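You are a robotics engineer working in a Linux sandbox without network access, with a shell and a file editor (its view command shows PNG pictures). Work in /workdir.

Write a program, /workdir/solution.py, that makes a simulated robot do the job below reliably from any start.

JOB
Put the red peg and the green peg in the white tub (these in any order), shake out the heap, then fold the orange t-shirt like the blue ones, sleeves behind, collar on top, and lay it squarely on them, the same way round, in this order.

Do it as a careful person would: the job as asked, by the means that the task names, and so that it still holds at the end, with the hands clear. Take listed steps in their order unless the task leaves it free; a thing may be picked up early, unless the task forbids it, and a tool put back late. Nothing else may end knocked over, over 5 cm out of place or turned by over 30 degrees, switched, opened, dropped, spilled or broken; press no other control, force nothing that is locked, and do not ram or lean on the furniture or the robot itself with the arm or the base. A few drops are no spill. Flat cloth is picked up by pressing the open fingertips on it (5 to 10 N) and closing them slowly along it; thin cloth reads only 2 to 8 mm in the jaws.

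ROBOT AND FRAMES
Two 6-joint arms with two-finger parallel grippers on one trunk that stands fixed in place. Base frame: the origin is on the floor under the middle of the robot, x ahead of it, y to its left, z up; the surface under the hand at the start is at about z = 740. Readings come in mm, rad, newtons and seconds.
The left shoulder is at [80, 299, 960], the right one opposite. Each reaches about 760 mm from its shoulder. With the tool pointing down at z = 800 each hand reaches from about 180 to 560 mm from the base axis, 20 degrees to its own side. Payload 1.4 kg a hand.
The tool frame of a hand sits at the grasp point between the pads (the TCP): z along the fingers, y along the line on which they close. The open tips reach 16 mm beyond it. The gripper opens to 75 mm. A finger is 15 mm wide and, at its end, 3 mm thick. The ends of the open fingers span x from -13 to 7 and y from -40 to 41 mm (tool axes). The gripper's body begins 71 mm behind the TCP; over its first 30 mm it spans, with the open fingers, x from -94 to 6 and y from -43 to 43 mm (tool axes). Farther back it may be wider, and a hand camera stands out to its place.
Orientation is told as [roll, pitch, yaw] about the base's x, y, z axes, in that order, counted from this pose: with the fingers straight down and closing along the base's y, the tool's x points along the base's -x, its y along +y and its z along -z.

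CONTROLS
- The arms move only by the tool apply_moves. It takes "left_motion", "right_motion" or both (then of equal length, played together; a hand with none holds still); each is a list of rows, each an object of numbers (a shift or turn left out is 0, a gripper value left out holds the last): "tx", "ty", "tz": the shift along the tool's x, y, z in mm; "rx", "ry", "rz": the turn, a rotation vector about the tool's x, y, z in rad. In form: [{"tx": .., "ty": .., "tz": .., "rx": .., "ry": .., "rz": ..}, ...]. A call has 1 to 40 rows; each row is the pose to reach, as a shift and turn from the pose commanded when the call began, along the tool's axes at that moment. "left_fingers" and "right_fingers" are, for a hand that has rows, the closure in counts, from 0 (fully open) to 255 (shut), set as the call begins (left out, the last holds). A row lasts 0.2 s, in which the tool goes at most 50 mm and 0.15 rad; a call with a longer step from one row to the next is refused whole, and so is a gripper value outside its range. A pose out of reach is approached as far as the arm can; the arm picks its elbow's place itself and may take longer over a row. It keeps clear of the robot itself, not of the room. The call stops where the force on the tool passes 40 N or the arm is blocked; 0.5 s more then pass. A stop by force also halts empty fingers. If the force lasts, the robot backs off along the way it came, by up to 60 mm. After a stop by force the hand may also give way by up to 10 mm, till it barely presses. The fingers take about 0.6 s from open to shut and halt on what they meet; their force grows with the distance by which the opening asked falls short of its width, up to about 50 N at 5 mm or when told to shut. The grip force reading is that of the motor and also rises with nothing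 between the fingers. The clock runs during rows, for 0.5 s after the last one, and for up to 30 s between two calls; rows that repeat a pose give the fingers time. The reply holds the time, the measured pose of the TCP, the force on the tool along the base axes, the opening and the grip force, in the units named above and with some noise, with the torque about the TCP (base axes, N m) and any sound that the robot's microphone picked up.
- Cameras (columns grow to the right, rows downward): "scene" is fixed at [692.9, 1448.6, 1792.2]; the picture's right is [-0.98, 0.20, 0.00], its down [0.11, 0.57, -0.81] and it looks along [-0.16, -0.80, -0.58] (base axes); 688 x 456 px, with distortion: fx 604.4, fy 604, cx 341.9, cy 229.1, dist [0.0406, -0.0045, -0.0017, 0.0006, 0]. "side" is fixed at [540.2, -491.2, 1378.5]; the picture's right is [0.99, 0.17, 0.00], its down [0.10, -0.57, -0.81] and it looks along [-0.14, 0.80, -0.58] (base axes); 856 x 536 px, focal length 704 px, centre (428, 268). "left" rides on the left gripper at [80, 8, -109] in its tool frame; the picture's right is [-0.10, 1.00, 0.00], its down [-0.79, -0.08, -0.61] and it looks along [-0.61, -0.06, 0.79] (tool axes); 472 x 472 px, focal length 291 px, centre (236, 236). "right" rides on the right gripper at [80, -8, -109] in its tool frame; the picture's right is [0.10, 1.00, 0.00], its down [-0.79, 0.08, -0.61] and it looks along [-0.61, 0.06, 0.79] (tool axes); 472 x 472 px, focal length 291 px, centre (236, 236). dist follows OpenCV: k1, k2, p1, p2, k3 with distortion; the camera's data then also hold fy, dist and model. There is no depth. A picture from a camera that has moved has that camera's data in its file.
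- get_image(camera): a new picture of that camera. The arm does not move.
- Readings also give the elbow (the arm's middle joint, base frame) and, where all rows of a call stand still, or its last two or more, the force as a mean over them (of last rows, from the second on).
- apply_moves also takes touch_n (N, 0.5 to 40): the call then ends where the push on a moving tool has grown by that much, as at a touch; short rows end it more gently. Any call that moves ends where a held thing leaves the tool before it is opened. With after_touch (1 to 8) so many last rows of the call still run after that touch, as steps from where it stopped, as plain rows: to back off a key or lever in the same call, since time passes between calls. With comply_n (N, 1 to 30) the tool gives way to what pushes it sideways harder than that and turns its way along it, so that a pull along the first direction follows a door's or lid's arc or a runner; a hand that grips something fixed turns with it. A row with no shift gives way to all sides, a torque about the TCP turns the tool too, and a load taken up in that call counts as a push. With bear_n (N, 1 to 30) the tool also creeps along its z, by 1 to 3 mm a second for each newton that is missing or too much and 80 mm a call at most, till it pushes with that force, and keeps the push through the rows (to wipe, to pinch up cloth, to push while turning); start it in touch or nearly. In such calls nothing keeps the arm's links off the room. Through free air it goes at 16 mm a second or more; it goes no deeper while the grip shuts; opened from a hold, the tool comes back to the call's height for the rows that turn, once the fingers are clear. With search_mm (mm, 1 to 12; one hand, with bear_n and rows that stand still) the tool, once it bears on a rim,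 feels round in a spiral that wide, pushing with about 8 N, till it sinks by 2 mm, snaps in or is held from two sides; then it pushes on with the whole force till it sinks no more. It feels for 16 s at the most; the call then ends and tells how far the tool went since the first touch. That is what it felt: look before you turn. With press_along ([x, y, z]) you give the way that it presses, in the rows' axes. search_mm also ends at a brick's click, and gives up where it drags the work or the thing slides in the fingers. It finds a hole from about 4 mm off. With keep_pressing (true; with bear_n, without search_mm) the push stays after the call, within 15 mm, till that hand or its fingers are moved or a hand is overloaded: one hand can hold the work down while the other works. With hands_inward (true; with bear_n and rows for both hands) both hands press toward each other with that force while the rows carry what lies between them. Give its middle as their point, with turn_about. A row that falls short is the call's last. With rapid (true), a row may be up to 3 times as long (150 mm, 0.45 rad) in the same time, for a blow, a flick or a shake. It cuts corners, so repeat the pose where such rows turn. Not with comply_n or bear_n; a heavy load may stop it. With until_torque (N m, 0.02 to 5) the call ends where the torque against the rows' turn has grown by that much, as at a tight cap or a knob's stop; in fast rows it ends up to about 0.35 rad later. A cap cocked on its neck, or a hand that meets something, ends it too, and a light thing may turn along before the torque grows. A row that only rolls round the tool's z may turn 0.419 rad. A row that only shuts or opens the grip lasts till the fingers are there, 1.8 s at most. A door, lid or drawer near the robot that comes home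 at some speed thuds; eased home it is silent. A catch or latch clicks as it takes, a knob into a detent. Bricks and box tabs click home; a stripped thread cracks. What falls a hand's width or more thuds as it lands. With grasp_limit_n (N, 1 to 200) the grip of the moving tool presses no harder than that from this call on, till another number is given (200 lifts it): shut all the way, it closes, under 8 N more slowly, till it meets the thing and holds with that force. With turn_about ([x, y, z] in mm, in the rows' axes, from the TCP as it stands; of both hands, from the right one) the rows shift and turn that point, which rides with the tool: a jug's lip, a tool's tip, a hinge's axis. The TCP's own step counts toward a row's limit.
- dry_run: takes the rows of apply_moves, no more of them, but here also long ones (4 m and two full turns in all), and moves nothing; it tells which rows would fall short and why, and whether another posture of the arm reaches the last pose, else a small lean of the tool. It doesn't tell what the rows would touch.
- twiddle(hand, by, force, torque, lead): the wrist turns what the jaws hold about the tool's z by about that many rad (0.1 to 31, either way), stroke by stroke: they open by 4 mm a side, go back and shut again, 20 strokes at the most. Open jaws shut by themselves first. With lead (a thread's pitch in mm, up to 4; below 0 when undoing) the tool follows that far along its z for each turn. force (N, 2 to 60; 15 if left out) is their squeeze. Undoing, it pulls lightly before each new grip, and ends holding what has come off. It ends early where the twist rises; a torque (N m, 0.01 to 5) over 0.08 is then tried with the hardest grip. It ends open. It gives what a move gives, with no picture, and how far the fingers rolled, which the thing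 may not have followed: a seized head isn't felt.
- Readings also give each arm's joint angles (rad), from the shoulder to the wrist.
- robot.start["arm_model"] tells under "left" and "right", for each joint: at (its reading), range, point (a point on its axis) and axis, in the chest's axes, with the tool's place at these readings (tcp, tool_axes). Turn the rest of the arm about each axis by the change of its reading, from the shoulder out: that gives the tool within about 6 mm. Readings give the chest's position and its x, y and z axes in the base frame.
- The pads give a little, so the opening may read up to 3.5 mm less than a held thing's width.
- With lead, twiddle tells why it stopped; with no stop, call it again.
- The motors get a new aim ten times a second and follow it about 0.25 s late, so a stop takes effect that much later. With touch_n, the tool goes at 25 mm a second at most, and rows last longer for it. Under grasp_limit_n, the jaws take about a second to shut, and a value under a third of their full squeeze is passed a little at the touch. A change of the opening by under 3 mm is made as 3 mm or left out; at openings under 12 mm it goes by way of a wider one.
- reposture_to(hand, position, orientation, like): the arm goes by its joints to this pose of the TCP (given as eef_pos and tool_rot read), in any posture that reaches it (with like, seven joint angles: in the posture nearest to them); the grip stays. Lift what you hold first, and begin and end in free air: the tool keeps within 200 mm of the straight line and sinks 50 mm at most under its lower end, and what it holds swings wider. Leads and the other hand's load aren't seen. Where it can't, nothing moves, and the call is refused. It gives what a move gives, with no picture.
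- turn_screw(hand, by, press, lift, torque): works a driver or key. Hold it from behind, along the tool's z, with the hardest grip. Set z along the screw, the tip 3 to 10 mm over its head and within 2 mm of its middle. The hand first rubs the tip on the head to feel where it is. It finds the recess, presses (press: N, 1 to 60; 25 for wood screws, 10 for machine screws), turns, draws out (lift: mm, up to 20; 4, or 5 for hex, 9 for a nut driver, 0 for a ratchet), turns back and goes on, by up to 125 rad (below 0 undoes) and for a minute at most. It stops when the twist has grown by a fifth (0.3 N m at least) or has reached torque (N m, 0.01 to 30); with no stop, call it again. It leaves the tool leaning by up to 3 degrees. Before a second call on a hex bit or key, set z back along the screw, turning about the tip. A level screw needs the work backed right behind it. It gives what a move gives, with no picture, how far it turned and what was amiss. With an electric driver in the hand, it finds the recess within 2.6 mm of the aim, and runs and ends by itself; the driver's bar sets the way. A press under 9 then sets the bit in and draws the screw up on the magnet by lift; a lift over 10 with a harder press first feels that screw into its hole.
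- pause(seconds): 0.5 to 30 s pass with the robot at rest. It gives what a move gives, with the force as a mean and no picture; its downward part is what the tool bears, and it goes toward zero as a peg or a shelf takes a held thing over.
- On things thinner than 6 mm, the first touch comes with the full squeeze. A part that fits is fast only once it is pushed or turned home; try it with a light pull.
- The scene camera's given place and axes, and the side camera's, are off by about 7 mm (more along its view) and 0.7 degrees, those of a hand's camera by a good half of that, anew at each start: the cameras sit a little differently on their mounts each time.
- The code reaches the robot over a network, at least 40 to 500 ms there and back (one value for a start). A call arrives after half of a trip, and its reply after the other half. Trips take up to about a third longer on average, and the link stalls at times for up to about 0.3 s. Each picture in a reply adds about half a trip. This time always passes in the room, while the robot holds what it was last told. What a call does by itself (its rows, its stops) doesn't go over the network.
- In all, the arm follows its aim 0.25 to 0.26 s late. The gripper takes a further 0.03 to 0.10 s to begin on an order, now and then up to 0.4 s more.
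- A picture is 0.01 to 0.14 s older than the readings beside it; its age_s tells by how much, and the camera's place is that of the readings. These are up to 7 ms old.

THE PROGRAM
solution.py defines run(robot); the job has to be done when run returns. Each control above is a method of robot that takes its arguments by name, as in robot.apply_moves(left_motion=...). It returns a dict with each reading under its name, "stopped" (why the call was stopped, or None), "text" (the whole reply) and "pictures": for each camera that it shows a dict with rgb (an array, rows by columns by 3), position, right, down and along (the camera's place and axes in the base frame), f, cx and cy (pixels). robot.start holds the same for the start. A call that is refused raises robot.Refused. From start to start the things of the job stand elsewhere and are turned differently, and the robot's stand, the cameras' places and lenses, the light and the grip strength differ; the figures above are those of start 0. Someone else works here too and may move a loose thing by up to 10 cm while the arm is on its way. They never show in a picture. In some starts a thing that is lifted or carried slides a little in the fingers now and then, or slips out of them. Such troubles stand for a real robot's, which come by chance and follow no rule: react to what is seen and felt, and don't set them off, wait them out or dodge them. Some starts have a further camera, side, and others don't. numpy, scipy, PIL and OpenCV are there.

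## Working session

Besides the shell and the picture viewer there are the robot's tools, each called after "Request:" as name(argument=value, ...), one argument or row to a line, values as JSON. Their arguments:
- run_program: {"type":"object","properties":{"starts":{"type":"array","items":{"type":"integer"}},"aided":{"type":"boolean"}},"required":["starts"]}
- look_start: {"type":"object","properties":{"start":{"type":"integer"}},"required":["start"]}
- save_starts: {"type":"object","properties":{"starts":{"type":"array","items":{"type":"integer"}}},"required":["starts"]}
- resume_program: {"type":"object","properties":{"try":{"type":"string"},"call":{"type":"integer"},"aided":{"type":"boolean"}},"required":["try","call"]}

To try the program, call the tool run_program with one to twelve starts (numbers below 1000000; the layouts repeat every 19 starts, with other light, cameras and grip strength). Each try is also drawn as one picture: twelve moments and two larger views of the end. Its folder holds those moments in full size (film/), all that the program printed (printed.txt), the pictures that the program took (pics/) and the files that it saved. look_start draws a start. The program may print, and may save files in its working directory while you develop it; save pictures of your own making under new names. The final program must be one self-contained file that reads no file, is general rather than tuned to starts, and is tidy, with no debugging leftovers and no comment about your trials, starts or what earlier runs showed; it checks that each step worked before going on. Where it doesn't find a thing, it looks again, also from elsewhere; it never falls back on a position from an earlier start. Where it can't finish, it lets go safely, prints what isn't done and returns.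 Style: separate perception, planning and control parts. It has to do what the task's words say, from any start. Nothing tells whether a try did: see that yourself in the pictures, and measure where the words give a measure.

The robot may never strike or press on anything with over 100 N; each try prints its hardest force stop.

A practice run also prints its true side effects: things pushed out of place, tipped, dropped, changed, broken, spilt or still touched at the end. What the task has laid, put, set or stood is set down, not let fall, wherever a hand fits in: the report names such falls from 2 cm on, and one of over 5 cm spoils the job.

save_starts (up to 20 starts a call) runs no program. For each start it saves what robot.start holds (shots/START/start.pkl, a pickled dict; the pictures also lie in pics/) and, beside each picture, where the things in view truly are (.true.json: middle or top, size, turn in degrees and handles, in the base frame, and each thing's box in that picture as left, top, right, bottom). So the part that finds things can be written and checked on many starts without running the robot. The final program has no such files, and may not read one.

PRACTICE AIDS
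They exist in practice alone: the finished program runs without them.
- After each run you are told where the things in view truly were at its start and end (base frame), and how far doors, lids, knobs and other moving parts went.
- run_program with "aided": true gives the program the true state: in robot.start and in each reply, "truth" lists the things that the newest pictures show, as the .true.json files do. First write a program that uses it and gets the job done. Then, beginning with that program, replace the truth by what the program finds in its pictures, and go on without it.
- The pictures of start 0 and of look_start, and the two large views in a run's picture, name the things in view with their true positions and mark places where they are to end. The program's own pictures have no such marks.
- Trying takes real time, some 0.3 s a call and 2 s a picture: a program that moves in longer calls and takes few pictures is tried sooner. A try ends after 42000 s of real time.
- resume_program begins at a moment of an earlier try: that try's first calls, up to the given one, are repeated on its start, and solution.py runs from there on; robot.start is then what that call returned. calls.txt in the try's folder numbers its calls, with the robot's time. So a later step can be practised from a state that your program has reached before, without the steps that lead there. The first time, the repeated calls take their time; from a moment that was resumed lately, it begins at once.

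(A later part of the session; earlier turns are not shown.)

```bash
cd /workdir && cat src/n_moves.py src/r_rig.py
```

```text
# ---------------------------------------------------------------- planning: where to take the shirt and how to move it
PINCH_OPENING, PINCH_INSET = 44.0, 12.0
LAY_START_X, LAY_END_X, SHAKE_X, TRAIL_X, STRIP_X = 725.0, 298.0, 470.0, 400.0, 480.0
SHAKE_HEIGHT, SHAKE_STROKE = 510.0, 95.0
Grip = collections.namedtuple("Grip", "tip part")


def over(place, height):
    return vec(*place, TABLE_Z + height)


def pinch_goal(tip, inset, slack=np.pi / 2, height=0.0):
    return Goal(over(tip.middle - inset * toward(tip.heading), height + 1), tip.heading, slack)


def cross(a, b):
    return a[..., 0] * b[..., 1] - a[..., 1] * b[..., 0]


def is_sideways(a, b):
    return a[0] * b[0] > 100 ** 2 and abs(a[1] - b[1]) > 150


def opening_value(a, b):
    """How well the shirt hangs open between two points of its pattern."""
    along = (PATTERN_POINTS - a) @ unit(b - a)
    below = (cross(unit(b - a), PATTERN_POINTS - a) > 0).mean()
    beside = ((along < -20) | (along > np.linalg.norm(b - a) + 20)).mean()
    return max(below, 1 - below) - 0.6 * beside + 0.3 * is_sideways(a, b)


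def holds_on(cloth, layout):
    """Places on the outline by which to take the shirt, each with a cost."""
    holds = cloth.corners()[:8]
    for side in (1, -1) if layout.misfit < 0.25 else ():
        distances = np.linalg.norm(cloth.outline - layout.place_folded(SLEEVE_TOP * (side, 1)), axis=1)
        if distances.min() < 18:
            holds.append((cloth.tip_at(cloth.outline[distances.argmin()]), 0.27))
    return [(tip, cost) for tip, cost in holds if cloth.is_clear(tip.middle)]


def grip_choices(cloth, layout):
    """A hold for each hand by which to lift the shirt, the most promising choices first."""
    ranked = []
    for (a, cost_a), (b, cost_b) in itertools.permutations(holds_on(cloth, layout), 2):
        apart = a.middle - b.middle
        if np.linalg.norm(apart) < 130 or unit(apart)[1] < -0.4:
            continue
        if layout.misfit < 0.25:
            (part_a, alone_a), (part_b, alone_b) = layout.part_at(a.middle), layout.part_at(b.middle)
            value = opening_value(part_a, part_b) + 0.25 * (int(alone_a) + int(alone_b)) - 0.8 * (cost_a + cost_b)
            keeps_face = cross(part_b - part_a, PATTERN_MIDDLE - part_a) > 0
            value += 0.2 * (layout.front_up(cloth) == keeps_face) + (a.middle[0] + b.middle[0]) / 8000
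        else:
            part_a = part_b = None
            far = max(layout.beyond(a.middle), layout.beyond(b.middle))
            value = (np.linalg.norm(apart) + 1.5 * far) / 500 - 2 * (cost_a + cost_b)
        ranked.append((value + 0.05 * unit(apart)[1], {"left": Grip(a, part_a), "right": Grip(b, part_b)}))
    return [grips for _, grips in sorted(ranked, key=lambda entry: -entry[0])]


class Spread:
    """The shirt is held up between both hands, shaken, and drawn onto the table toward the robot."""

    def __init__(self, grips, lane):
        self.tips = {hand: grip.tip for hand, grip in grips.items()}
        left, right = (grips[hand].part for hand in HANDS)
        self.span, self.centre, self.leads = 455.0, lane, dict.fromkeys(HANDS, 0.0)
        if left is not None:
            self.span = np.linalg.norm(left - right) - 40
            self.centre -= (PATTERN_MIDDLE - (left + right) / 2) @ unit(left - right)
        if left is not None and is_sideways(left, right):
            self.leads = {hand: np.clip(SIDE[hand] * (abs(left[0]) - abs(right[0])), 0, 56) for hand in HANDS}
            self.span = abs(left[1] - right[1]) - 25
            self.centre = lane - (PATTERN_MIDDLE - (left + right) / 2)[1] * np.sign(left[1] - right[1])
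        swing = wrap(np.pi / 2 - heading_of(self.tips["left"].middle - self.tips["right"].middle))
        self.jaws = {hand: np.pi * round((tip.heading + swing) / np.pi) for hand, tip in self.tips.items()}

    def goal(self, hand, x, height, sway):
        return Goal(over((x, self.centre + SIDE[hand] * self.span / 2), height), self.jaws[hand], 1.6, sway=sway)

    def lifting(self, hand):
        """Half way up, the top and the bottom of the shake."""
        tip = self.tips[hand]
        top, low = (self.goal(hand, SHAKE_X, SHAKE_HEIGHT + self.leads[hand] - dip, 0.75) for dip in (0, SHAKE_STROKE))
        place = 0.6 * tip.middle + 0.4 * top.point[:2]
        return [Goal(over(place, 220), 0.6 * tip.heading + 0.4 * top.jaw, 1.6, sway=0.5), top, low]

    def laying(self, hand):
        lead = self.leads[hand]
        return [self.goal(hand, LAY_START_X, 410 + lead, 1.5), self.goal(hand, 540, 220 + lead, 0.5),
                self.goal(hand, 395 - 0.4 * lead, 80 + 0.7 * lead, 0.25), self.goal(hand, LAY_END_X - lead, 20, 0.5)]


def trail_goals(hand, tip, lane):
    """One hand lifts the shirt, shakes it, and draws it out along the table toward its own side."""
    side = SIDE[hand]
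    points = [over(0.6 * tip.middle + 0.4 * vec(TRAIL_X, lane), 280), over((TRAIL_X + 20, lane), 590),
              over((TRAIL_X + 20, lane), 590 - SHAKE_STROKE), over((TRAIL_X, lane - 190 * side), 500),
              over((TRAIL_X, lane + 215 * side), 110)]
    return [Goal(point, natural_jaw(hand, point), 0.6) for point in points]


def strip_frames(side, pile):
    """Places for the shirt with its sides tucked in that keep off the pile, those easiest to reach first."""
    rim = list(itertools.product((-100, 100), np.linspace(-225, 225, 16)))
    for y, x, degrees in itertools.product((40, 20, 0, -20, -40), (472, 490, 455), (38, 31, 45)):
        strip = Frame(vec(x, -side * y), side * np.radians(degrees) + np.pi / 2)
        if (np.abs(pile.local(strip.place(rim))) > pile.size / 2 + 5).any(1).all():
            yield strip


def tuck_goals(cloth, frame, width, strip):
    """Both hands lift the shirt by the ends of its near fold line, so that the near sleeve hangs behind.

    They lay the far sleeve down going outward, and the body over it coming back."""
    side = near_side(frame)
    u = side * (width / 2 + 3)
    top, bottom = cloth.extent(frame, u)
    ends = vec(top + 15, bottom - 14)[::side]
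    outward, turned = (heading_of(-side * axes[:, 0]) for axes in (frame.axes, strip.axes))
    turned = outward + wrap(turned - outward)
    track = [(65, 300, 0), (-width / 2, 175, 0), (35 - width / 2, 145, 0), (15, 80, 0.4), (1.5 * width - 190, 22, 0.8)]
    goals = {}
    for hand, v in zip(HANDS, ends):
        place = frame.place((u, v))
        goals[hand] = [Goal(over(place, 1), outward, 0.2), Goal(over(place + (25, 0), 335), outward, 0.2, sway=0.5)]
        goals[hand] += [Goal(over(strip.place((side * across, v - ends.mean())), height), turned, 0.2, tilt, 0.5)
                        for across, height, tilt in track]
    return goals


def carry_goals(strip, width, target, slant):
    """Both hands lift the strip across its middle, which folds it, and lay it on the pile from the collar end on.

    With a slant, it is rolled down from its far left corner, so that the left hand need not reach as far."""
    half, length, top = width / 2 - TUNE["inset"], TUNE["length"], PILE_Z - TABLE_Z
    middle = strip.place((0, TUNE["mid"]))
    swing = wrap(target.angle + slant - strip.angle)
    jaw = strip.collar_heading + swing
    corner = target.place((half, TUNE["end"] - length))
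    tracks = {}
    for hand, side in SIDE.items():
        end = target.place((side * half, TUNE["end"]))
        way = (corner - end) @ toward(jaw)
        tracks[hand] = [over(end + (share * way + drag) * toward(jaw), top + share * way + lift)
                        for share, drag, lift in ((1, TUNE["drag"], 20), (0.55, 0, 5), (0.2, 0, 20), (0, 0, 22))]
    lifted, start = over(middle, length + 40), (tracks["left"][0] + tracks["right"][0]) / 2
    goals = {}
    for hand, side in SIDE.items():
        goal = functools.partial(Goal, lean=0.15 + 0.4 * side)
        goals[hand] = [goal(over(middle + side * half * strip.axes[:, 0], 1), strip.collar_heading, 0.1)]
        for centre, turned, roll in ((lifted, 0, 0), ((lifted + start) / 2 + vec(-30, 0, 25), 0.7, slant / 2)):
            heading = strip.collar_heading + turned * swing
            across = vec(*toward(heading + np.pi / 2) * np.cos(roll), -np.sin(roll))
            goals[hand].append(goal(centre + side * half * across, heading, 0.4, 0.25, 0.75))
        for point, turned, tilt in zip(tracks[hand], (0, 0.3, 0.7, 1), (0.25, 0.5, 0.5, TUNE["tilt"])):
            goals[hand].append(goal(point, jaw - turned * slant, 0.6, tilt, 1.25))
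    return goals


# ---------------------------------------------------------------- control: the robot
JOINT_STIFFNESS = vec(80e3, 80e3, 80e3, 10e3, 10e3, 10e3)
JOINT_STICKING = vec(0.0035, 0.009, 0.008, 0.006, 0.007, 0.006)
JOINT_BIAS = vec(0.0, 0.004, -0.002, 0.0, 0.0, 0.0)


class Rig:
    """Plays paths and takes pictures, keeping track of what each arm was last told."""

    def __init__(self, robot):
        self.robot = robot
        self.reading = robot.start
        self.models = {hand: ArmModel(hand) for hand in HANDS}
        self.lead = {hand: np.zeros(6) for hand in HANDS}
        self.aim, self.told, self.things, self.unsure = {}, {}, {}, set()
        self.lose_track(HANDS)

    def joints(self, hand):
        return np.delete(self.reading[f"{hand}_joint angles"], 2)

    def tip(self, hand):
        return self.models[hand].pose(self.joints(hand))[0]

    def aimed_tip(self, hand):
        return self.models[hand].pose(self.aim[hand])[0]

    def jaw(self, hand):
        return heading_of(self.models[hand].pose(self.aim[hand])[1][:, 1])

    def width(self, hand):
        return self.reading[f"{hand}_width"]

    def force(self, hand):
        return vec(*self.reading[f"{hand}_force"])

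    def path(self):
        return Path(self.models, self.aim)

    def reaches(self, hand, goal):
        return any(len(postures(self.models[hand], goal, flip, self.things.values())[0]) for flip in (0, np.pi))

    def try_plan(self, goals, holding=False):
        return plan(self.models, self.aim, goals, holding, tuple(self.things.values()))

    def plan(self, goals, holding=False):
        steps, _ = self.try_plan(goals, holding)
        if steps is None:
            raise Trouble("a place is out of reach")
        return steps

    def orders(self, hand, path):
        """The joint angles to ask for: ahead of the path by what friction and its forces take."""
        rows, lead = path.rows[hand], self.lead[hand]
        orders = [self.told[hand]]
        for index in range(1, len(rows)):
            lead[:] = np.clip(lead + 2 * (rows[index] - rows[index - 1]), -JOINT_STICKING, JOINT_STICKING)
            give = self.models[hand].slopes(rows[index]) @ path.force(hand, index) / JOINT_STIFFNESS
            orders.append(np.clip(rows[index] + lead + JOINT_BIAS + give, JOINT_LOW + 0.012, JOINT_HIGH - 0.012))
        return np.array(orders)

    def play(self, path, openings=None, **options):
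        """Plays a path, setting the openings (mm) as it begins."""
        openings = openings or {}
        hands = [hand for hand, rows in path.rows.items() if hand in openings or np.ptp(rows, axis=0).max() > 1e-6]
        orders = {hand: self.orders(hand, path) for hand in hands}
        for first in range(0, len(path.rows["left"]) - 1 if hands else 0, 40):
            order = dict(options)
            for hand in hands:
                q = orders[hand][first:first + 41]
                tcp, axes = forward(hand, q)
                steps = np.c_[(tcp[1:] - tcp[0]) @ axes[0], rotvec_of(axes[0].T @ axes[1:])]
                order[f"{hand}_motion"] = [dict(zip(("tx", "ty", "tz", "rx", "ry", "rz"), row)) for row in steps.tolist()]
                if hand in openings:
                    order[f"{hand}_fingers"] = round(255 * (1 - min(openings[hand] / FULL_OPENING, 1)))
                if row_load(hand, q) > 1:
                    order["rapid"] = True
            try:
                self.reading = self.robot.apply_moves(**order)
            except self.robot.Refused as refusal:
                raise Trouble(f"a move was refused: {refusal}") from refusal
            stopped = self.reading["stopped"]
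            shortfalls = [float(mm) for mm in re.findall(r"short by ([\d.]+) mm", self.reading["text"])]
            if stopped or max(shortfalls, default=0) > 30:
                self.lose_track(hands)
                raise Trouble(stopped or "a move fell short")
            self.unsure.update(hands if shortfalls else ())
            self.aim.update({hand: path.rows[hand][first:first + 41][-1] for hand in hands})
            self.told.update({hand: orders[hand][first:first + 41][-1] for hand in hands})
            self.check_arrival(hands, 20 if shortfalls else 110)

    def check_arrival(self, hands, within):
        if any(np.linalg.norm(self.tip(hand) - self.aimed_tip(hand)) > within for hand in hands):
            self.lose_track(hands)
            raise Trouble("a hand did not get to its place")

    def lose_track(self, hands):
        for hand in hands:
            self.aim[hand] = self.told[hand] = self.joints(hand)
        self.unsure.update(hands)

    def settle(self, hands=HANDS):
        """In free air, gives an arm its aim anew as an absolute pose where a stop has left it in doubt."""
        for hand in sorted(self.unsure.intersection(hands)):
            tcp, axes = forward(hand, self.told[hand])
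            angles = Rotation.from_matrix(axes @ TOOL_DOWN).as_euler("xyz")
            try:
                self.reading = self.robot.reposture_to(hand=hand, position=tcp.tolist(), orientation=angles.tolist(),
                                                       like=np.insert(self.told[hand], 2, 0).tolist())
            except self.robot.Refused:
                self.lose_track([hand])
            else:
                self.unsure.discard(hand)
                self.check_arrival([hand], 0 if self.reading["stopped"] else 30)

    def travel(self, steps, openings=None, speed=QUICK):
        self.play(self.path().travel(steps, speed), openings)
        self.settle(steps)

    def moved(self, hand, q, shift):
        """A posture like q, with the fingertips shifted."""
        tip, axes = self.models[hand].pose(q)
        exact = self.models[hand].joints(tip + shift, axes)
        return exact[None] if joint_room(exact) > 0.02 else self.path().bent(hand, q[None], tip + shift)

    def shifted(self, shifts):
        return {hand: self.moved(hand, self.aim[hand], shift) for hand, shift in shifts.items()}

    def backed_off(self, steps, height):
        """The first of the postures, raised: along leaning fingers, or in another way where that leaves no room."""
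        def room(choice):
            both = {**self.aim, **{hand: q[0] for hand, q in zip(steps, choice)}}
            gaps = [room_gap(hand, both[hand]) for hand in steps] + [true_gap(self.models, both["left"], both["right"])]
            return np.minimum(gaps, 3).sum()

        choices = []
        for hand, q in steps.items():
            back = UP - self.models[hand].pose(q[0])[1][:, 2]
            ways = back / max(back[2], 1), UP, vec(0.25, 0, 1), vec(-0.25, 0, 1), vec(0, 0.3 * SIDE[hand], 1)
            choices.append([self.moved(hand, q[0], way * height) for way in ways])
        return dict(zip(steps, max(itertools.product(*choices), key=room)))

    def grip(self, openings, rows=1, newtons=0.0, **options):
        self.play(self.path().press(openings, newtons, rows), openings, **options)

    def look(self, camera):
        picture = self.robot.get_image(camera=camera)["pictures"][camera]
        if camera not in HANDS:
            view = View(camera, picture)
        else:
            view = self.models[camera].view(picture, self.joints(camera))
            if self.models[camera].hidden is not None:
                view.hidden = self.models[camera].hidden_at(self.width(camera))
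        for hand in HANDS:
            if hand != camera:
                view.hide(*hull_spheres(hand, self.joints(hand) + self.models[hand].offsets))
        return view
```

```bash
cd /workdir && cat src/s_job.py src/t_shirt.py
```

```text
# ---------------------------------------------------------------- control: looking around, and the pegs
OVERVIEW = vec(0.8, -0.44, 1.48, 1.4, 1.9, -1.9)
CALIBRATION_POSTURES = np.array([[0.35, 0.24, 1.44, 1.46, 1.57, 0.0], [0.54, -0.02, 2.19, 0.57, 1.72, 0.34],
                                 [0.23, 0.02, 1.25, 1.48, 1.28, 0.46], [0.39, 0.06, 1.17, 1.44, 1.47, -0.19],
                                 [0.4, 0.39, 1.28, 1.47, 1.57, -1.17], [0.55, -0.1, 1.37, 1.42, 1.75, -0.71],
                                 OVERVIEW])
OPEN = {hand: FULL_OPENING for hand in HANDS}


class Lookout:
    """Moves the hand cameras to where they see."""

    def __init__(self, rig):
        self.rig, self.first_views = rig, []

    def calibrate(self):
        rig, views = self.rig, self.first_views
        views += [rig.models[hand].view(rig.robot.start["pictures"][hand], rig.joints(hand)) for hand in HANDS]
        for postures_seen in (CALIBRATION_POSTURES, CALIBRATION_POSTURES - vec(0.15, 0, 0, 0, 0, 0)):
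            for q in postures_seen:
                rig.play(rig.path().travel({hand: [q] for hand in HANDS}).wait(1), OPEN)
                rig.settle()
                views += [rig.look(hand) for hand in HANDS]
            if Calibration(rig.models, views).run() > 0.8:
                break

    def overview(self, openings=None):
        self.rig.travel({hand: [OVERVIEW] for hand in HANDS}, openings)
        return [self.rig.look(hand) for hand in HANDS]

    def look_at(self, hand, place, distance):
        offset = CAMERA_PLACE[hand] + distance * vec(-0.29, 0, 0.957) - TIP
        goal = Goal(over(place, 0), natural_jaw(hand, place), 1.5, offset=offset)
        self.rig.travel(self.rig.plan({hand: [goal]}))
        return self.rig.look(hand)

    def search(self, finder, what, hand, distance, hint=None):
        """Looks from one place after another until a finder's thing shows, and shows again from straight above.

        Returns the thing and that last view."""
        def guesses():
            if hint is not None:
                yield hint
            for views in (lambda: self.first_views, lambda: self.overview(), lambda: [self.rig.look("scene")]):
                found = finder(views())
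                if found is not None:
                    yield found.middle
            yield from (vec(x, y * SIDE[hand]) for x in (480, 380) for y in (380, 240, 480, 100))

        for place in guesses():
            for _ in range(2):
                view = self.look_at(hand, place, distance)
                found = finder([view])
                if found is None or np.linalg.norm(found.middle - place) < 70:
                    break
                place = found.middle
            if found is not None:
                return found, view
        raise Trouble(f"the {what} was not found")


class PegWork:
    """Sets the pegs down side by side in the tub."""

    HAND = "left"
    HOVER_Z, GRASP_Z = TABLE_Z + 85, TABLE_Z + 4
    OPENING, SLOT = 42.0, 14.0

    def __init__(self, rig, lookout):
        self.rig, self.lookout, self.tub = rig, lookout, None

    def stow(self, colour):
        """One look, and one try where needed. Returns whether the peg was seen in the tub."""
        tub, view = self.lookout.search(find_tub, "tub", self.HAND, 330, self.tub)
        self.tub = tub.middle
        inside = {name: peg for name in ("red", "green") for peg in [find_peg([view], name)]
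                  if peg is not None and np.linalg.norm(peg.middle - self.tub) < TUB_RADIUS - 8}
        if colour in inside:
            return True
        finder = functools.partial(find_peg, colour=colour)
        self.pick(colour, finder([view]) or self.lookout.search(finder, f"{colour} peg", self.HAND, 330)[0])
        self.place(next(iter(inside.values()), None))
        return False

    def pick(self, colour, peg):
        rig, hand = self.rig, self.HAND
        for _ in range(4):
            jaw = peg.heading + np.pi / 2
            steps = rig.plan({hand: [Goal((*peg.middle, z), jaw, 0.6, sway=0.17) for z in (self.HOVER_Z, self.GRASP_Z)]})
            rig.travel(steps, {hand: self.OPENING})
            before, peg = peg, find_peg([rig.look(hand)], colour)
            if peg is None:
                raise Trouble(f"the {colour} peg is no longer there")
            if np.linalg.norm(peg.middle - before.middle) < 8 and abs(np.sin(peg.heading - before.heading)) < 0.2:
                break
        down = rig.path().bent(hand, steps[hand][1:], vec(*peg.middle, self.GRASP_Z))
        rig.play(rig.path().through({hand: down}, GENTLE))
        self.level_with(self.GRASP_Z)
        rig.grip({hand: 0}, rows=5, grasp_limit_n=20)
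        if not 6 < rig.width(hand) < 32:
            rig.grip({hand: self.OPENING})
            raise Trouble(f"the {colour} peg was missed")
        rig.play(rig.path().through(rig.shifted({hand: 80 * UP}), STEADY))

    def place(self, neighbour):
        rig, hand = self.rig, self.HAND
        jaw = natural_jaw(hand, self.tub)
        if neighbour is not None:
            jaw = neighbour.heading + np.pi / 2
            jaw += np.pi * (toward(jaw) @ (neighbour.middle - self.tub) > 0)
        self.tub = self.lookout.search(find_tub, "tub", hand, 300, self.tub)[0].middle
        slot = self.tub + self.SLOT * toward(jaw)
        rest = self.GRASP_Z + TUB_FLOOR
        steps = rig.plan({hand: [Goal((*slot, z), jaw, 0.6, sway=0.17) for z in (self.HOVER_Z, rest)]})
        rig.play(rig.path().travel(steps, STEADY).wait(1).through(part_of(steps, 1), GENTLE))
        self.level_with(rest)
        rig.grip({hand: rig.width(hand) + 12}, grasp_limit_n=200)
        rig.play(rig.path().through(part_of(steps, 0, 1), GENTLE))

    def level_with(self, z):
        """Makes up for the soft joints where they have left the fingertips too high."""
        high = self.rig.tip(self.HAND)[2] - z
        if high > 2:
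            self.rig.play(self.rig.path().through(self.rig.shifted({self.HAND: -min(high, 7) * UP}), GENTLE))


# ---------------------------------------------------------------- control: the t-shirt
TAUT = 3.5


class ClothHands:
    """Pinches cloth up and lets it go."""

    HOVER, CREEP_FROM, CREEP = 75.0, 20.0, 55.0
    PRESS, EMPTY = 6.0, 1.0

    def __init__(self, rig):
        self.rig = rig

    def pinch(self, steps, opening=PINCH_OPENING):
        """Pinches in the first of the postures."""
        rig = self.rig
        rig.settle()
        down = part_of(steps, 0, 1)
        path = rig.path().travel(rig.backed_off(down, self.HOVER))
        path.through(rig.backed_off(down, self.CREEP_FROM), 150, ease=False).through(down, self.CREEP, ease=False)
        rig.play(path.press(down, self.PRESS / 2, 1).press(down, self.PRESS, 1), dict.fromkeys(down, opening))
        path = rig.path().press(down, self.PRESS + 0.5, 4).through(rig.backed_off(down, 15), GENTLE)
        rig.play(path, dict.fromkeys(down, 0))
        self.check_hold(down)

    def holds(self, hand):
        return self.EMPTY < self.rig.width(hand) < 32

    def check_hold(self, hands):
        if not all(self.holds(hand) for hand in hands):
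            raise Trouble("the cloth is not between the fingers")

    def release(self, hands, shift=(0, 0), opening=PINCH_OPENING):
        """Opens the fingers, takes them up and away, and returns to where the cameras see the table."""
        rig = self.rig
        path = rig.path().wait(2).through(rig.shifted({hand: vec(*shift, 12) for hand in hands}), GENTLE, ease=False)
        path.through(rig.backed_off({hand: path.rows[hand][-1:] for hand in hands}, 60), STEADY, ease=False)
        rig.play(path.travel({hand: [OVERVIEW] for hand in hands}), dict.fromkeys(hands, opening))
        rig.settle(hands)

    def spanned(self, steps):
        """The postures, set as much farther apart or closer together as the taut cloth has let the hands go."""
        rig = self.rig
        span, aimed = (np.linalg.norm(tip("left") - tip("right")) for tip in (rig.tip, rig.aimed_tip))
        tips = {hand: rig.models[hand].pose(q)[0] for hand, q in steps.items()}
        stretch = (tips["left"] - tips["right"]) * (span / aimed - 1) / 2
        return {hand: rig.path().bent(hand, q, tips[hand] + SIDE[hand] * stretch) for hand, q in steps.items()}

    @staticmethod
    def shake(path, steps):
        """Goes up through the first two postures, then jerks between the second and the third."""
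        path.through(part_of(steps, 0, 2), 380).pull(TAUT * (len(steps) == 2))
        for index in (2, 1, 2, 1):
            path.through(part_of(steps, index, index + 1), 2000, ease=False)
        return path


class ShirtWork:
    """Opens the heap out, folds it, and lays it on the pile."""

    INSETS = PINCH_INSET + 13.0 * np.arange(5)

    def __init__(self, rig, lookout, lane, pile):
        self.rig, self.lookout, self.lane, self.pile = rig, lookout, lane, pile
        self.hands, self.shapes = ClothHands(rig), FoldedShapes()

    def survey(self, height=5.0):
        return Cloth(self.lookout.overview(OPEN), z=TABLE_Z + height)

    def best_plan(self, options):
        """Of some options (goals, extra cost, label), the postures and label of the cheapest that is in reach."""
        planned = [(*self.rig.try_plan(goals), extra, label) for goals, extra, label in options]
        steps, _, _, label = min(planned, key=lambda entry: entry[1] + entry[2])
        return steps, label

    def reachable(self, hand, tip, least):
        """A pinch as near to a corner as the hand can get."""
        goals = [pinch_goal(tip, inset) for inset in self.INSETS if inset >= least]
        return next((goal for goal in goals if self.rig.try_plan({hand: [goal]})[0]), goals[-1])

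    def open_out(self):
        """Shakes and lays the shirt until it lies open and front up. Returns how it then lies."""
        laid, guesses = False, 0
        for _ in range(TUNE["rounds"]):
            cloth = self.survey()
            layout = self.shapes.fit(cloth)
            frame = open_frame(cloth, layout)
            if frame:
                return cloth, frame
            guesses = guesses + 1 if layout.misfit >= 0.25 else 0
            try:
                if not laid or cloth.area < 42e3 or guesses > 2:
                    guesses = 0
                    self.shake_out(cloth)
                else:
                    self.lay_again(cloth, layout)
                laid = True
            except Trouble:
                self.put_down()
        raise Trouble("the t-shirt did not come to lie flat")

    def shake_out(self, cloth):
        """One hand lifts the shirt by a corner and shakes it; the other then takes what hung lowest."""
        rig = self.rig
        for tip, _ in cloth.corners() + [(cloth.farthest_from(vec(900, self.lane)), 1)]:
            steps, holder = self.best_plan([({hand: [pinch_goal(tip, PINCH_INSET, 1.0)]}, 0, hand) for hand in HANDS])
            if steps:
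                break
        else:
            raise Trouble("the t-shirt is out of reach")
        self.hands.pinch(steps)
        steps = rig.plan({holder: trail_goals(holder, tip, self.lane)})
        path = self.hands.shake(rig.path(), steps)
        rig.play(path.through(part_of(steps, 3, 4), 330).through(part_of(steps, 4), 330))
        taker, held = OTHER[holder], rig.tip(holder)[:2]
        tip = Cloth([rig.look(taker)]).farthest_from(held + (0, 150 * SIDE[holder]))
        self.hands.pinch(rig.plan({taker: [pinch_goal(tip, PINCH_INSET - 4)]}))
        grips = {hand: Grip(Spot(rig.tip(hand)[:2], rig.jaw(hand)), None) for hand in HANDS}
        spread = Spread(grips, self.lane)
        self.lay(rig.plan({hand: spread.lifting(hand) + spread.laying(hand) for hand in HANDS}, holding=True))

    def lay_again(self, cloth, layout):
        for grips, inset in itertools.product(grip_choices(cloth, layout)[:6], self.INSETS[:4]):
            spread = Spread(grips, self.lane)
            steps, _ = self.rig.try_plan({hand: [self.reachable(hand, grips[hand].tip, inset)]
                                          + spread.lifting(hand) + spread.laying(hand) for hand in HANDS})
            if steps:
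                self.hands.pinch(steps)
                return self.lay(part_of(steps, 1))
        return self.shake_out(cloth)

    def lay(self, steps):
        rig = self.rig
        rig.play(self.hands.shake(rig.path(), steps))
        self.hands.check_hold(HANDS)
        steps = self.hands.spanned(part_of(steps, 3))
        path = rig.path().pull(TAUT).through(part_of(steps, 0, 1), 350).through(part_of(steps, 1), 330)
        rig.play(path.pull(TAUT).wait(1).pull(0))
        self.hands.release(HANDS, (-12, 0))

    def tuck_sides(self, cloth, frame):
        """Folds both sides behind. Returns the heading of the collar, which then points slantwise away."""
        rig = self.rig
        for strip in strip_frames(near_side(frame), self.pile):
            steps, _ = rig.try_plan(tuck_goals(cloth, frame, TUNE["width"], strip))
            pinches = part_of(carry_goals(strip, TUNE["width"] - 14, self.pile, 0), 0, 1)
            if steps and rig.try_plan(pinches)[0]:
                break
        else:
            raise Trouble("the fold line is out of reach")
        self.hands.pinch(steps, TUNE["pleat"])
        rig.play(rig.path().through(part_of(steps, 1, 2), 200).pull(TAUT))
        self.hands.check_hold(HANDS)
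        steps = self.hands.spanned(part_of(steps, 2))
        path = rig.path().pull(TAUT).through(part_of(steps, 0, 2), 150).wait(1).pull(TAUT)
        rig.play(path.through(part_of(steps, 2), 130).pull(TAUT / 2).wait(1).pull(0))
        self.hands.release(HANDS, 12 * near_side(frame) * strip.axes[:, 0], 24)
        return strip.collar_heading

    def stack(self, strip):
        rig = self.rig
        for width in strip.size[0] + vec(0, 7, 14, 20):
            if rig.try_plan(part_of(carry_goals(strip, width, self.pile, 0), 0, 1))[0]:
                break
        else:
            raise Trouble("the hands have no room side by side")
        nearer = unit(BASE["left"][:2] - self.pile.middle)
        for slant, short in sorted(itertools.product(TUNE["slants"], range(0, 130, 12)), key=lambda pair: 45 * pair[0] + pair[1]):
            target = Frame(self.pile.place((0, -6)) + short * nearer, self.pile.angle)
            goals = carry_goals(strip, width, target, slant)
            if all(rig.reaches("left", goal) for goal in goals["left"]) and (steps := rig.try_plan(goals)[0]):
                break
        else:
            raise Trouble("the pile is out of reach")
        rig.robot.note("slant", slant, "short", short)
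        self.hands.pinch(steps, TUNE["bite"])
        rig.play(rig.path().through(part_of(steps, 1, 2), TUNE["rise"]))
        rig.play(rig.path().through(part_of(steps, 2, 4), 150))
        self.hands.check_hold(HANDS)
        rig.play(rig.path().through(part_of(steps, 4), 110))
        self.hands.release(HANDS, -12 * toward(self.pile.collar_heading), 28)

    def put_down(self):
        """Lowers whatever the hands still hold onto the table, and lets go."""
        rig = self.rig
        high = [hand for hand in HANDS if self.hands.holds(hand) and rig.tip(hand)[2] > TABLE_Z + 70]
        if high:
            points = {hand: over((TRAIL_X, self.lane + 140 * SIDE[hand]), 60) for hand in high}
            goals = {hand: [Goal(point, rig.jaw(hand), 1.6, sway=0.5)] for hand, point in points.items()}
            idle = {hand: [OVERVIEW] for hand in HANDS if hand not in high}
            if idle:
                rig.travel(idle)
            rig.travel(rig.plan(goals), speed=STEADY)
        self.hands.release([hand for hand in HANDS if np.abs(rig.aim[hand] - OVERVIEW).max() > 0.05] or HANDS)
```

```bash
cd /workdir && cat src/c_view.py src/d_calib.py src/e_things.py
```

```text
# ---------------------------------------------------------------- perception: pictures
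TABLE_Z = 740.0


def disc(radius):
    return cv2.getStructuringElement(cv2.MORPH_ELLIPSE, (2 * radius + 1, 2 * radius + 1))


def grow(mask, radius):
    return cv2.dilate(mask.astype(np.uint8), disc(radius)) > 0


def shrink(mask, radius):
    return cv2.erode(mask.astype(np.uint8), disc(radius)) > 0


def blur(image, sigma):
    return cv2.GaussianBlur(image.astype(np.float32), (0, 0), sigma)


def blobs(mask, least=1):
    """The connected parts of a mask, largest first."""
    _, labels, stats, _ = cv2.connectedComponentsWithStats(mask.astype(np.uint8))
    order = np.argsort(-stats[1:, cv2.CC_STAT_AREA])[:12] + 1
    return [labels == i for i in order if stats[i, cv2.CC_STAT_AREA] >= least]


def pixels_of(mask):
    return np.argwhere(mask)[:, ::-1].astype(float)


class View:
    """A picture with its camera. The rows of axes are the picture's right, down and along."""

    def __init__(self, camera, picture):
        self.camera = camera
        self.rgb = np.asarray(picture["rgb"], np.uint8)
        self.position = np.array(picture["position"], float)
        u, _, vt = np.linalg.svd(np.array([picture[k] for k in ("right", "down", "along")], float))
        self.axes = u @ vt
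        self.focal = vec(picture["f"], picture.get("fy", picture["f"]))
        self.centre = vec(picture["cx"], picture["cy"]) - 0.5
        self.dist = None if picture.get("dist") is None else np.array(picture["dist"], float)
        self.hidden = np.zeros(self.rgb.shape[:2], bool)

    def project(self, points):
        local = (np.asarray(points) - self.position) @ self.axes.T
        xy = local[..., :2] / np.maximum(local[..., 2:], 1e-3)
        if self.dist is not None:
            k1, k2, p1, p2, k3 = self.dist[:5]
            x, y = np.clip(xy[..., 0], -3, 3), np.clip(xy[..., 1], -3, 3)
            r2 = np.minimum(x * x + y * y, 1.5)
            gain = 1 + r2 * (k1 + r2 * (k2 + r2 * k3))
            xy = np.stack([x * gain + 2 * p1 * x * y + p2 * (r2 + 2 * x * x),
                           y * gain + p1 * (r2 + 2 * y * y) + 2 * p2 * x * y], -1)
        return np.clip(xy * self.focal + self.centre, -1e4, 1e4)

    def local_rays(self, pixels):
        xy = (np.asarray(pixels, float) - self.centre) / self.focal
        if self.dist is not None:
            xy = cv2.undistortPoints(xy.reshape(-1, 1, 2), np.eye(3), self.dist).reshape(xy.shape)
        return np.concatenate([xy, np.ones_like(xy[..., :1])], -1)

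    def on_level(self, pixels, z):
        rays = self.local_rays(pixels) @ self.axes
        return self.position + rays * ((z - self.position[2]) / np.minimum(rays[..., 2:], -1e-3))

    def sample(self, image, points):
        """The values of a picture-sized array where a 2-d array of points shows."""
        uv = self.project(points).astype(np.float32)
        return cv2.remap(image.astype(np.float32), uv[..., 0], uv[..., 1], cv2.INTER_LINEAR)

    def hide(self, centres, radii):
        """Marks as hidden what lies behind some spheres."""
        mask = self.hidden.astype(np.uint8)
        depths = (centres - self.position) @ self.axes[2]
        for pixel, radius, depth in zip(self.project(centres), radii, depths):
            if depth > 2 * radius:
                cv2.circle(mask, pixel.astype(int).tolist(), int(self.focal[0] * radius / depth), 1, -1)
        self.hidden = mask > 0

    def colours(self):
        return Colours(self.rgb)


class Colours:
    """Colour classes from log ratios of the channels. Dark and overexposed pixels are not clear."""

    def __init__(self, rgb):
        smooth = blur(rgb, 0.8)
        logs = np.log(smooth + 4)
        rg, gb = logs[..., 0] - logs[..., 1], logs[..., 1] - logs[..., 2]
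        self.rg, self.gb, self.light = rg, gb, smooth.max(-1)
        lit = self.light > 28
        self.red = (rg > 0.55) & (gb < 0.42 * rg) & lit
        self.orange = (rg > np.interp(smooth[..., 1], (100, 170), (0.41, 0.28))) & (gb > 0.3 * rg) & lit
        self.yellow = (gb > 0.25 + np.maximum(rg, 0)) & (rg > -0.09) & (self.light > 60)
        self.clear = (self.light > 25) & ~((smooth[..., 0] > 240) & (rg > 0.08))
        self.green = ndimage.binary_propagation((rg < -0.3) & (gb > 0.46) & lit, mask=(rg < -0.25) & (gb > 0.33) & lit)
        self.blue = (rg < -0.16) & (gb < -0.12) & (self.light > 15)
        self.wood = (rg > 0.05) & (rg < 0.33) & (gb > 0.11) & (gb < 0.48) & (self.light > 45)
        self.grey = (np.abs(rg) < 0.14) & (np.abs(gb) < 0.14)


# ---------------------------------------------------------------- perception: where the hands truly are
FULL_OPENING = 75.0
TIP = vec(1.0, 0.0, 14.5)
SEEN_TIP, SEEN_TIP_SPAN = vec(6.0, 0.0, 14.5), 78.6
CAMERA_PLACE = {"left": vec(80.8, 6.9, -109.6), "right": vec(80.9, -7.9, -109.2)}
CAMERA_AXES = {hand: Rotation.from_matrix([[-0.0976 * s, 0.9952, 0.0], [-0.7868, -0.0772 * s, -0.6124],
                                           [-0.6094, -0.0596 * s, 0.7906]]).as_matrix() for hand, s in SIDE.items()}


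class ArmModel:
    """What lies between an arm's readings and its true pose: joint offsets, a shift and the camera's seat."""

    def __init__(self, hand):
        self.hand = hand
        self.offsets = np.zeros(6)
        self.shift = np.zeros(3)
        self.camera_place = CAMERA_PLACE[hand]
        self.hidden = None

    def pose(self, q):
        tcp, axes = forward(self.hand, q + self.offsets)
        return tcp + self.shift + axes @ TIP, axes

    def slopes(self, q):
        """How far the fingertips go for each joint's turn."""
        points = self.pose(q[..., None, :] + np.vstack([np.zeros(6), 1e-5 * np.eye(6)]))[0]
        return (points[..., 1:, :] - points[..., :1, :]) * 1e5

    def joints(self, tip, axes):
        return inverse(self.hand, tip - self.shift - axes @ TIP, axes) - self.offsets

    def camera_pose(self, q):
        tcp, axes = forward(self.hand, q + self.offsets)
        return tcp + self.shift + axes @ self.camera_place, CAMERA_AXES[self.hand] @ np.swapaxes(axes, -1, -2)

    def view(self, picture, q):
        view = View(self.hand, picture)
        axes = view.axes.T @ CAMERA_AXES[self.hand]
        exact = inverse(self.hand, view.position - axes @ CAMERA_PLACE[self.hand], axes)
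        view.joints = exact if np.abs(exact - q).max() < 0.2 else q
        self.correct(view)
        return view

    def correct(self, view, play=0.0):
        view.position, view.axes = self.camera_pose(view.joints + play)
        if self.hidden is not None:
            view.hidden = self.hidden

    def hidden_at(self, opening):
        """What the gripper hides at an opening: the open fingers, smeared inward."""
        hidden = self.hidden.copy()
        for share in np.linspace(0, 1 - opening / FULL_OPENING, 13)[1:] if opening < FULL_OPENING - 2 else ():
            for side, half in ((1, np.s_[:, :236]), (-1, np.s_[:, 236:])):
                shear = np.array([[1, 0.25 * side * share, 26 * side * share], [0, 1, -8 * share]])
                hidden[half] |= cv2.warpAffine(self.hidden[half].astype(np.uint8), shear, hidden[half].shape[::-1]) > 0
        return hidden

    def find_fingers(self, views):
        """The open fingers are what stays dark in all pictures; their tips tell where the camera sits."""
        light = np.percentile([view.rgb.max(-1) for view in views], 75, axis=0)
        level = (np.median(light[170:260, 200:270]) + np.percentile(light[230:300, 90:380], 12)) / 2
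        dark = grow(shrink(light < level, 1), 1)
        dark[:165] = False
        dark[345:] = True
        dark = np.maximum.accumulate(blobs(dark)[0], axis=0)
        self.hidden = grow(dark, 3)
        tips = []
        for column in (110, 270):
            finger = pixels_of(dark[:, column:column + 90])
            top = finger[:, 1].min()
            tips.append((finger[finger[:, 1] <= top + 2, 0].mean() + column, top))
        rays = views[0].local_rays(tips) @ CAMERA_AXES[self.hand]
        rays /= rays[:, 2:]
        place = SEEN_TIP - rays.mean(0) * SEEN_TIP_SPAN / (rays[1, 1] - rays[0, 1])
        if np.linalg.norm(place - CAMERA_PLACE[self.hand]) < 22:
            self.camera_place = place


class Grid:
    """A level raster seen from above: rows run toward the robot, columns to its right."""

    def __init__(self, x_range, y_range, step, z):
        self.step, self.corner = step, vec(x_range[1], y_range[1])
        x, y = np.meshgrid(np.arange(x_range[1], x_range[0], -step), np.arange(y_range[1], y_range[0], -step),
                           indexing="ij")
        self.points = np.stack([x, y, np.full(x.shape, z)], -1).astype(np.float32)
        self.shape = x.shape

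    def to_table(self, pixels):
        return self.corner - np.asarray(pixels, float)[..., ::-1] * self.step

    def to_pixels(self, places):
        return ((self.corner - np.asarray(places, float)[..., :2]) / self.step)[..., ::-1]

    def fill(self, polygon):
        mask = np.zeros(self.shape, np.uint8)
        return cv2.fillPoly(mask, [np.round(self.to_pixels(polygon) * 16).astype(np.int32)], 1, shift=4) > 0

    def read(self, image, places):
        pixels = self.to_pixels(places)
        return ndimage.map_coordinates(np.asarray(image, np.float32), [pixels[..., 1], pixels[..., 0]],
                                       order=1, mode="nearest")


def outline_of(mask):
    contours = cv2.findContours(mask.astype(np.uint8), cv2.RETR_EXTERNAL, cv2.CHAIN_APPROX_NONE)[0]
    return max(contours, key=cv2.contourArea)[:, 0].astype(float)


def whole_things(view, mask, z, areas):
    """Convex outlines, on the level z, of the parts of a mask that show whole and have an area in the range."""
    rim = grow(view.hidden, 2)
    rim[:2] = rim[-2:] = rim[:, :2] = rim[:, -2:] = True
    found = []
    for part in blobs(shrink(grow(mask, 2), 2) & ~view.hidden, 15):
        hull = cv2.convexHull(view.on_level(outline_of(part), z)[:, :2].astype(np.float32))[:, 0]
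        x, y = hull.mean(0)
        if not (part & rim).any() and areas[0] < cv2.contourArea(hull) < areas[1] and 170 < x < 760 and abs(y) < 620:
            found.append(hull)
    return found


class Calibration:
    """Fits both arm models so that all hand pictures agree, first on the things, then on the table's grain."""

    OFFSET_SPREAD = vec(0.004, 0.003, 0.003, 0.06, 0.06, 0.06)
    PLAY_SPREAD = vec(0.003, 0.0015, 0.0015, 0.003, 0.003, 0.003)
    TIP_SPREAD = 6.0
    PATCH = 20

    def __init__(self, models, views):
        self.models, self.views = models, views
        self.play = np.zeros((len(views), 6))
        self.grid = Grid((150, 820), (-560, 450), 2.0, TABLE_Z)

    def run(self):
        """Returns the share of grain patches that agree in the end."""
        for hand, model in self.models.items():
            model.find_fingers([view for view in self.views if view.camera == hand])
        self.place_views()
        things = []
        for _ in range(2):
            things = self.thing_pairs()
            self.adjust(things)
        agree = 0.0
        for reach in (14, 7, 4):
            grain = self.grain_pairs(reach)
            errors = self.adjust(things + grain)[len(things):]
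            agree = float(np.mean(errors < 2.0)) if grain else 0.0
        return agree

    def place_views(self):
        for view, play in zip(self.views, self.play):
            self.models[view.camera].correct(view, play)

    def ray(self, index, point):
        return self.views[index].axes @ (point - self.views[index].position)

    def thing_pairs(self):
        seen = {}
        for index, view in enumerate(self.views):
            colours = view.colours()
            heap = grow(shrink((colours.orange | colours.yellow) & (colours.light > 50), 2), 2)
            kinds = ((colours.red, 10, (500, 4000), 3), (colours.green, 10, (500, 4000), 3),
                     (heap, 35, (15e3, 9e4), 12), (colours.blue, 32, (3e4, 9e4), 8))
            for kind, (mask, height, areas, spread) in enumerate(kinds):
                for hull in whole_things(view, mask, TABLE_Z + height, areas)[:1]:
                    point = vec(*cv2.minAreaRect(hull)[0], TABLE_Z + height)
                    seen.setdefault((kind, point[2], spread), []).append((index, self.ray(index, point)))
        return [(a, b, ray_a, ray_b, z, np.eye(2) / (spread * np.sqrt(len(sights))))
                for (_, z, spread), sights in seen.items() for a, ray_a in sights for b, ray_b in sights if a < b]

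    def grain(self, view):
        colours, points = view.colours(), self.grid.points
        bare = shrink(grow(colours.wood, 1) & ~view.hidden & (colours.light < 250), 5)
        away = points - view.position
        sharp = (away ** 2).sum(-1) / np.abs(away[..., 2]) < 4.0 * view.focal[0]
        weight = ((view.sample(bare, points) > 0.99) & sharp).astype(np.float32)

        def smooth(image, along, across):
            spread = {"ksize": (0, 0), "sigmaX": along, "sigmaY": across}
            return cv2.GaussianBlur(image * weight, **spread) / (cv2.GaussianBlur(weight, **spread) + 1e-4)

        shade = view.sample(np.log(view.rgb.mean(-1) + 5), points)
        detail = smooth(shade, 1.5, 1.0) - smooth(shade, 7, 7)
        return np.clip(detail - 0.8 * smooth(detail, 10, 0.3), -0.025, 0.025) * weight, weight > 0

    def grain_pairs(self, reach):
        grains = [self.grain(view) for view in self.views]
        half, wide = self.PATCH, self.PATCH + reach
        pairs = []
        for row in range(wide, self.grid.shape[0] - wide, 28):
            for col in range(wide, self.grid.shape[1] - wide, 28):
                patch = np.s_[row - half:row + half + 1, col - half:col + half + 1]
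                window = np.s_[row - wide:row + wide + 1, col - wide:col + wide + 1]
                seeing = [i for i, (_, valid) in enumerate(grains) if valid[patch].mean() > 0.8]
                for a, b in itertools.combinations(seeing, 2):
                    peak = self.peak(cv2.matchTemplate(grains[b][0][window], grains[a][0][patch], cv2.TM_CCORR_NORMED))
                    if peak:
                        point = self.grid.points[row, col]
                        match = point - self.grid.step * vec(*(peak[0] - reach), 0)
                        pairs.append((a, b, self.ray(a, point), self.ray(b, match), TABLE_Z, peak[1]))
        return pairs

    @staticmethod
    def peak(scores):
        """The place of a clear best score, and a weight matrix from how sharp it is."""
        _, best, _, (j, i) = cv2.minMaxLoc(scores)
        if best < 0.55 or min(i, j) == 0 or max(i, j) == len(scores) - 1:
            return None
        s = scores[i - 1:i + 2, j - 1:j + 2].astype(float)
        mixed = (s[0, 2] + s[2, 0] - s[0, 0] - s[2, 2]) / 4
        curve = np.array([[2 * best - s[0, 1] - s[2, 1], mixed], [mixed, 2 * best - s[1, 0] - s[1, 2]]])
        if np.linalg.det(curve) < 1e-7:
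            return None
        place = vec(i, j) + np.linalg.solve(curve, vec(s[2, 1] - s[0, 1], s[1, 2] - s[1, 0]) / 2)
        return place, np.linalg.cholesky(curve / (1.02 - best)).T

    def adjust(self, pairs):
        """Robust least squares over the models and each picture's joint play; returns each pair's error."""
        if not pairs:
            return np.zeros(0)
        first, second, rays_a, rays_b, levels, weights = (np.array(column) for column in zip(*pairs))
        size = 18 + self.play.size
        for _ in range(8):
            poses = [self.nudged_poses(index) for index in range(len(self.views))]
            places, frames = np.array([p for p, _ in poses]), np.array([a for _, a in poses])
            a, height_a = self.landing(places[first], frames[first], rays_a, levels)
            b, height_b = self.landing(places[second], frames[second], rays_b, levels)
            height = height_a[:, :1] + height_b[:, :1]
            # Misses are scaled by the cameras' height, or shrinking the whole scene would lessen them.
            by_a = (a - b[:, :1]) * (height / (height_a + height_b[:, :1]))[..., None] @ weights.transpose(0, 2, 1)
            by_b = (a[:, :1] - b) * (height / (height_a[:, :1] + height_b))[..., None] @ weights.transpose(0, 2, 1)
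            miss = by_a[:, 0]
            errors = np.linalg.norm(miss, axis=1)
            scaled = errors / max(2 * np.percentile(errors, 35), 1.0)
            trust = 1 / np.sqrt(1 + scaled ** 2) / (1 + (scaled / 4) ** 2)
            slopes = np.zeros((len(pairs), size, 2))
            each = np.arange(len(pairs))[:, None]
            start = np.array([9 * HANDS.index(view.camera) for view in self.views])
            for index, nudged in ((first, by_a), (second, by_b)):
                slope = (nudged[:, 1:] - nudged[:, :1]) * 1e5 * trust[:, None, None]
                slopes[each, start[index, None] + np.arange(9)] += slope
                slopes[each, 18 + 6 * index[:, None] + np.arange(6)] += slope[:, :6]
            prior_slopes, prior_miss = self.priors(size)
            slopes = np.vstack([slopes.transpose(0, 2, 1).reshape(-1, size), prior_slopes])
            miss = np.r_[(miss * trust[:, None]).ravel(), prior_miss]
            step = -np.linalg.solve(slopes.T @ slopes, slopes.T @ miss)
            for model, change in zip(self.models.values(), step[:18].reshape(2, 9)):
                model.offsets, model.shift = model.offsets + change[:6], model.shift + change[6:]
            self.play += step[18:].reshape(-1, 6)
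        self.place_views()
        return errors

    def nudged_poses(self, index):
        view = self.views[index]
        nudges = np.vstack([np.zeros(9), 1e-5 * np.eye(9)])
        places, frames = self.models[view.camera].camera_pose(view.joints + self.play[index] + nudges[:, :6])
        return places + nudges[:, 6:], frames

    @staticmethod
    def landing(places, frames, rays, levels):
        ways = np.einsum("mi,mnij->mnj", rays, frames)
        heights = places[..., 2] - levels[:, None]
        return places[..., :2] - ways[..., :2] * (heights / ways[..., 2])[..., None], heights

    def priors(self, size):
        slopes, miss = np.zeros((size, size)), np.zeros(size)
        for at, (hand, model) in zip((0, 9), self.models.items()):
            slopes[at:at + 6, at:at + 6] = np.diag(1 / self.OFFSET_SPREAD)
            miss[at:at + 6] = model.offsets / self.OFFSET_SPREAD
            working = vec(420, 230 * SIDE[hand], 850)
            q = inverse(hand, working, TOOL_DOWN) + model.offsets
            tcp = forward(hand, q)[0]
            lever = (forward(hand, q + 1e-5 * np.eye(6))[0] - tcp).T * 1e5
            slopes[at + 6:at + 9, at:at + 9] = np.c_[lever, np.eye(3)] / self.TIP_SPREAD
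            miss[at + 6:at + 9] = (tcp + model.shift - working) / self.TIP_SPREAD
        slopes[18:, 18:] = np.diag(np.tile(1 / self.PLAY_SPREAD, len(self.views)))
        miss[18:] = (self.play / self.PLAY_SPREAD).ravel()
        return slopes, miss


# ---------------------------------------------------------------- perception: pegs and tub
TUB_RADIUS, TUB_HEIGHT, TUB_FLOOR = 60.0, 45.0, 4.0


def find_peg(views, colour):
    """The middle and heading of a peg, from the picture that shows it nearest."""
    found = []
    for view in views:
        for hull in whole_things(view, getattr(view.colours(), colour), TABLE_Z + 9, (600, 4500)):
            m = cv2.moments(hull)
            heading = np.arctan2(2 * m["mu11"], m["mu20"] - m["mu02"]) / 2
            frame = flat_turn(heading)
            low, high = (hull @ frame).min(0), (hull @ frame).max(0)
            if 55 < high[0] - low[0] < 115 and high[1] - low[1] < 52:
                middle = frame @ (low + high) / 2
                found.append((np.linalg.norm(view.position - vec(*middle, TABLE_Z)), Spot(middle, heading)))
    return min(found, key=lambda entry: entry[0])[1] if found else None


def find_tub(views):
    """The plain white disc that has table around it, from the picture that shows it best."""
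    grid = Grid((200, 780), (-100, 680), 2.0, TABLE_Z + TUB_HEIGHT)
    radius = np.hypot(*np.mgrid[-38:39, -38:39]) * grid.step
    inside, ring = radius < TUB_RADIUS, (radius > TUB_RADIUS) & (radius < TUB_RADIUS + 14)

    def share(mask, kernel):
        return cv2.filter2D(mask, -1, (kernel / kernel.sum()).astype(np.float32), borderType=cv2.BORDER_CONSTANT)

    best, found = 0.0, None
    for view in views:
        colours, free = view.colours(), ~view.hidden
        pegs = grow(colours.red | colours.green, 3)
        pale = colours.grey & (colours.light > 70) & ~pegs
        tint = np.clip(colours.rg, -0.3, 0.06) * ~pegs
        patterned = (np.abs(tint - blur(tint, 3) / (blur(~pegs, 3) + 1e-6)) > 0.03) & ~pegs
        layers = (free, pale, pegs, colours.wood & ~pale, patterned)
        seen, *inner, wood, pattern = (view.sample(mask & free, grid.points) for mask in layers)
        shown = share(seen, inside)
        white, pegged, pattern = (share(mask, inside) / (shown + 0.02) for mask in (*inner, pattern))
        framed = share(wood, ring) / (share(seen, ring) + 0.02)
        likely = (shown > 0.85) & (white > 0.45) & (white + pegged > 0.75) & (pattern < 0.11) & (framed > 0.6)
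        score = (2 * (white + pegged) + framed) * likely
        if score.max() > best:
            _, best, _, pixel = cv2.minMaxLoc(score)
            found = Spot(grid.to_table(pixel), 0.0)
    return found
```

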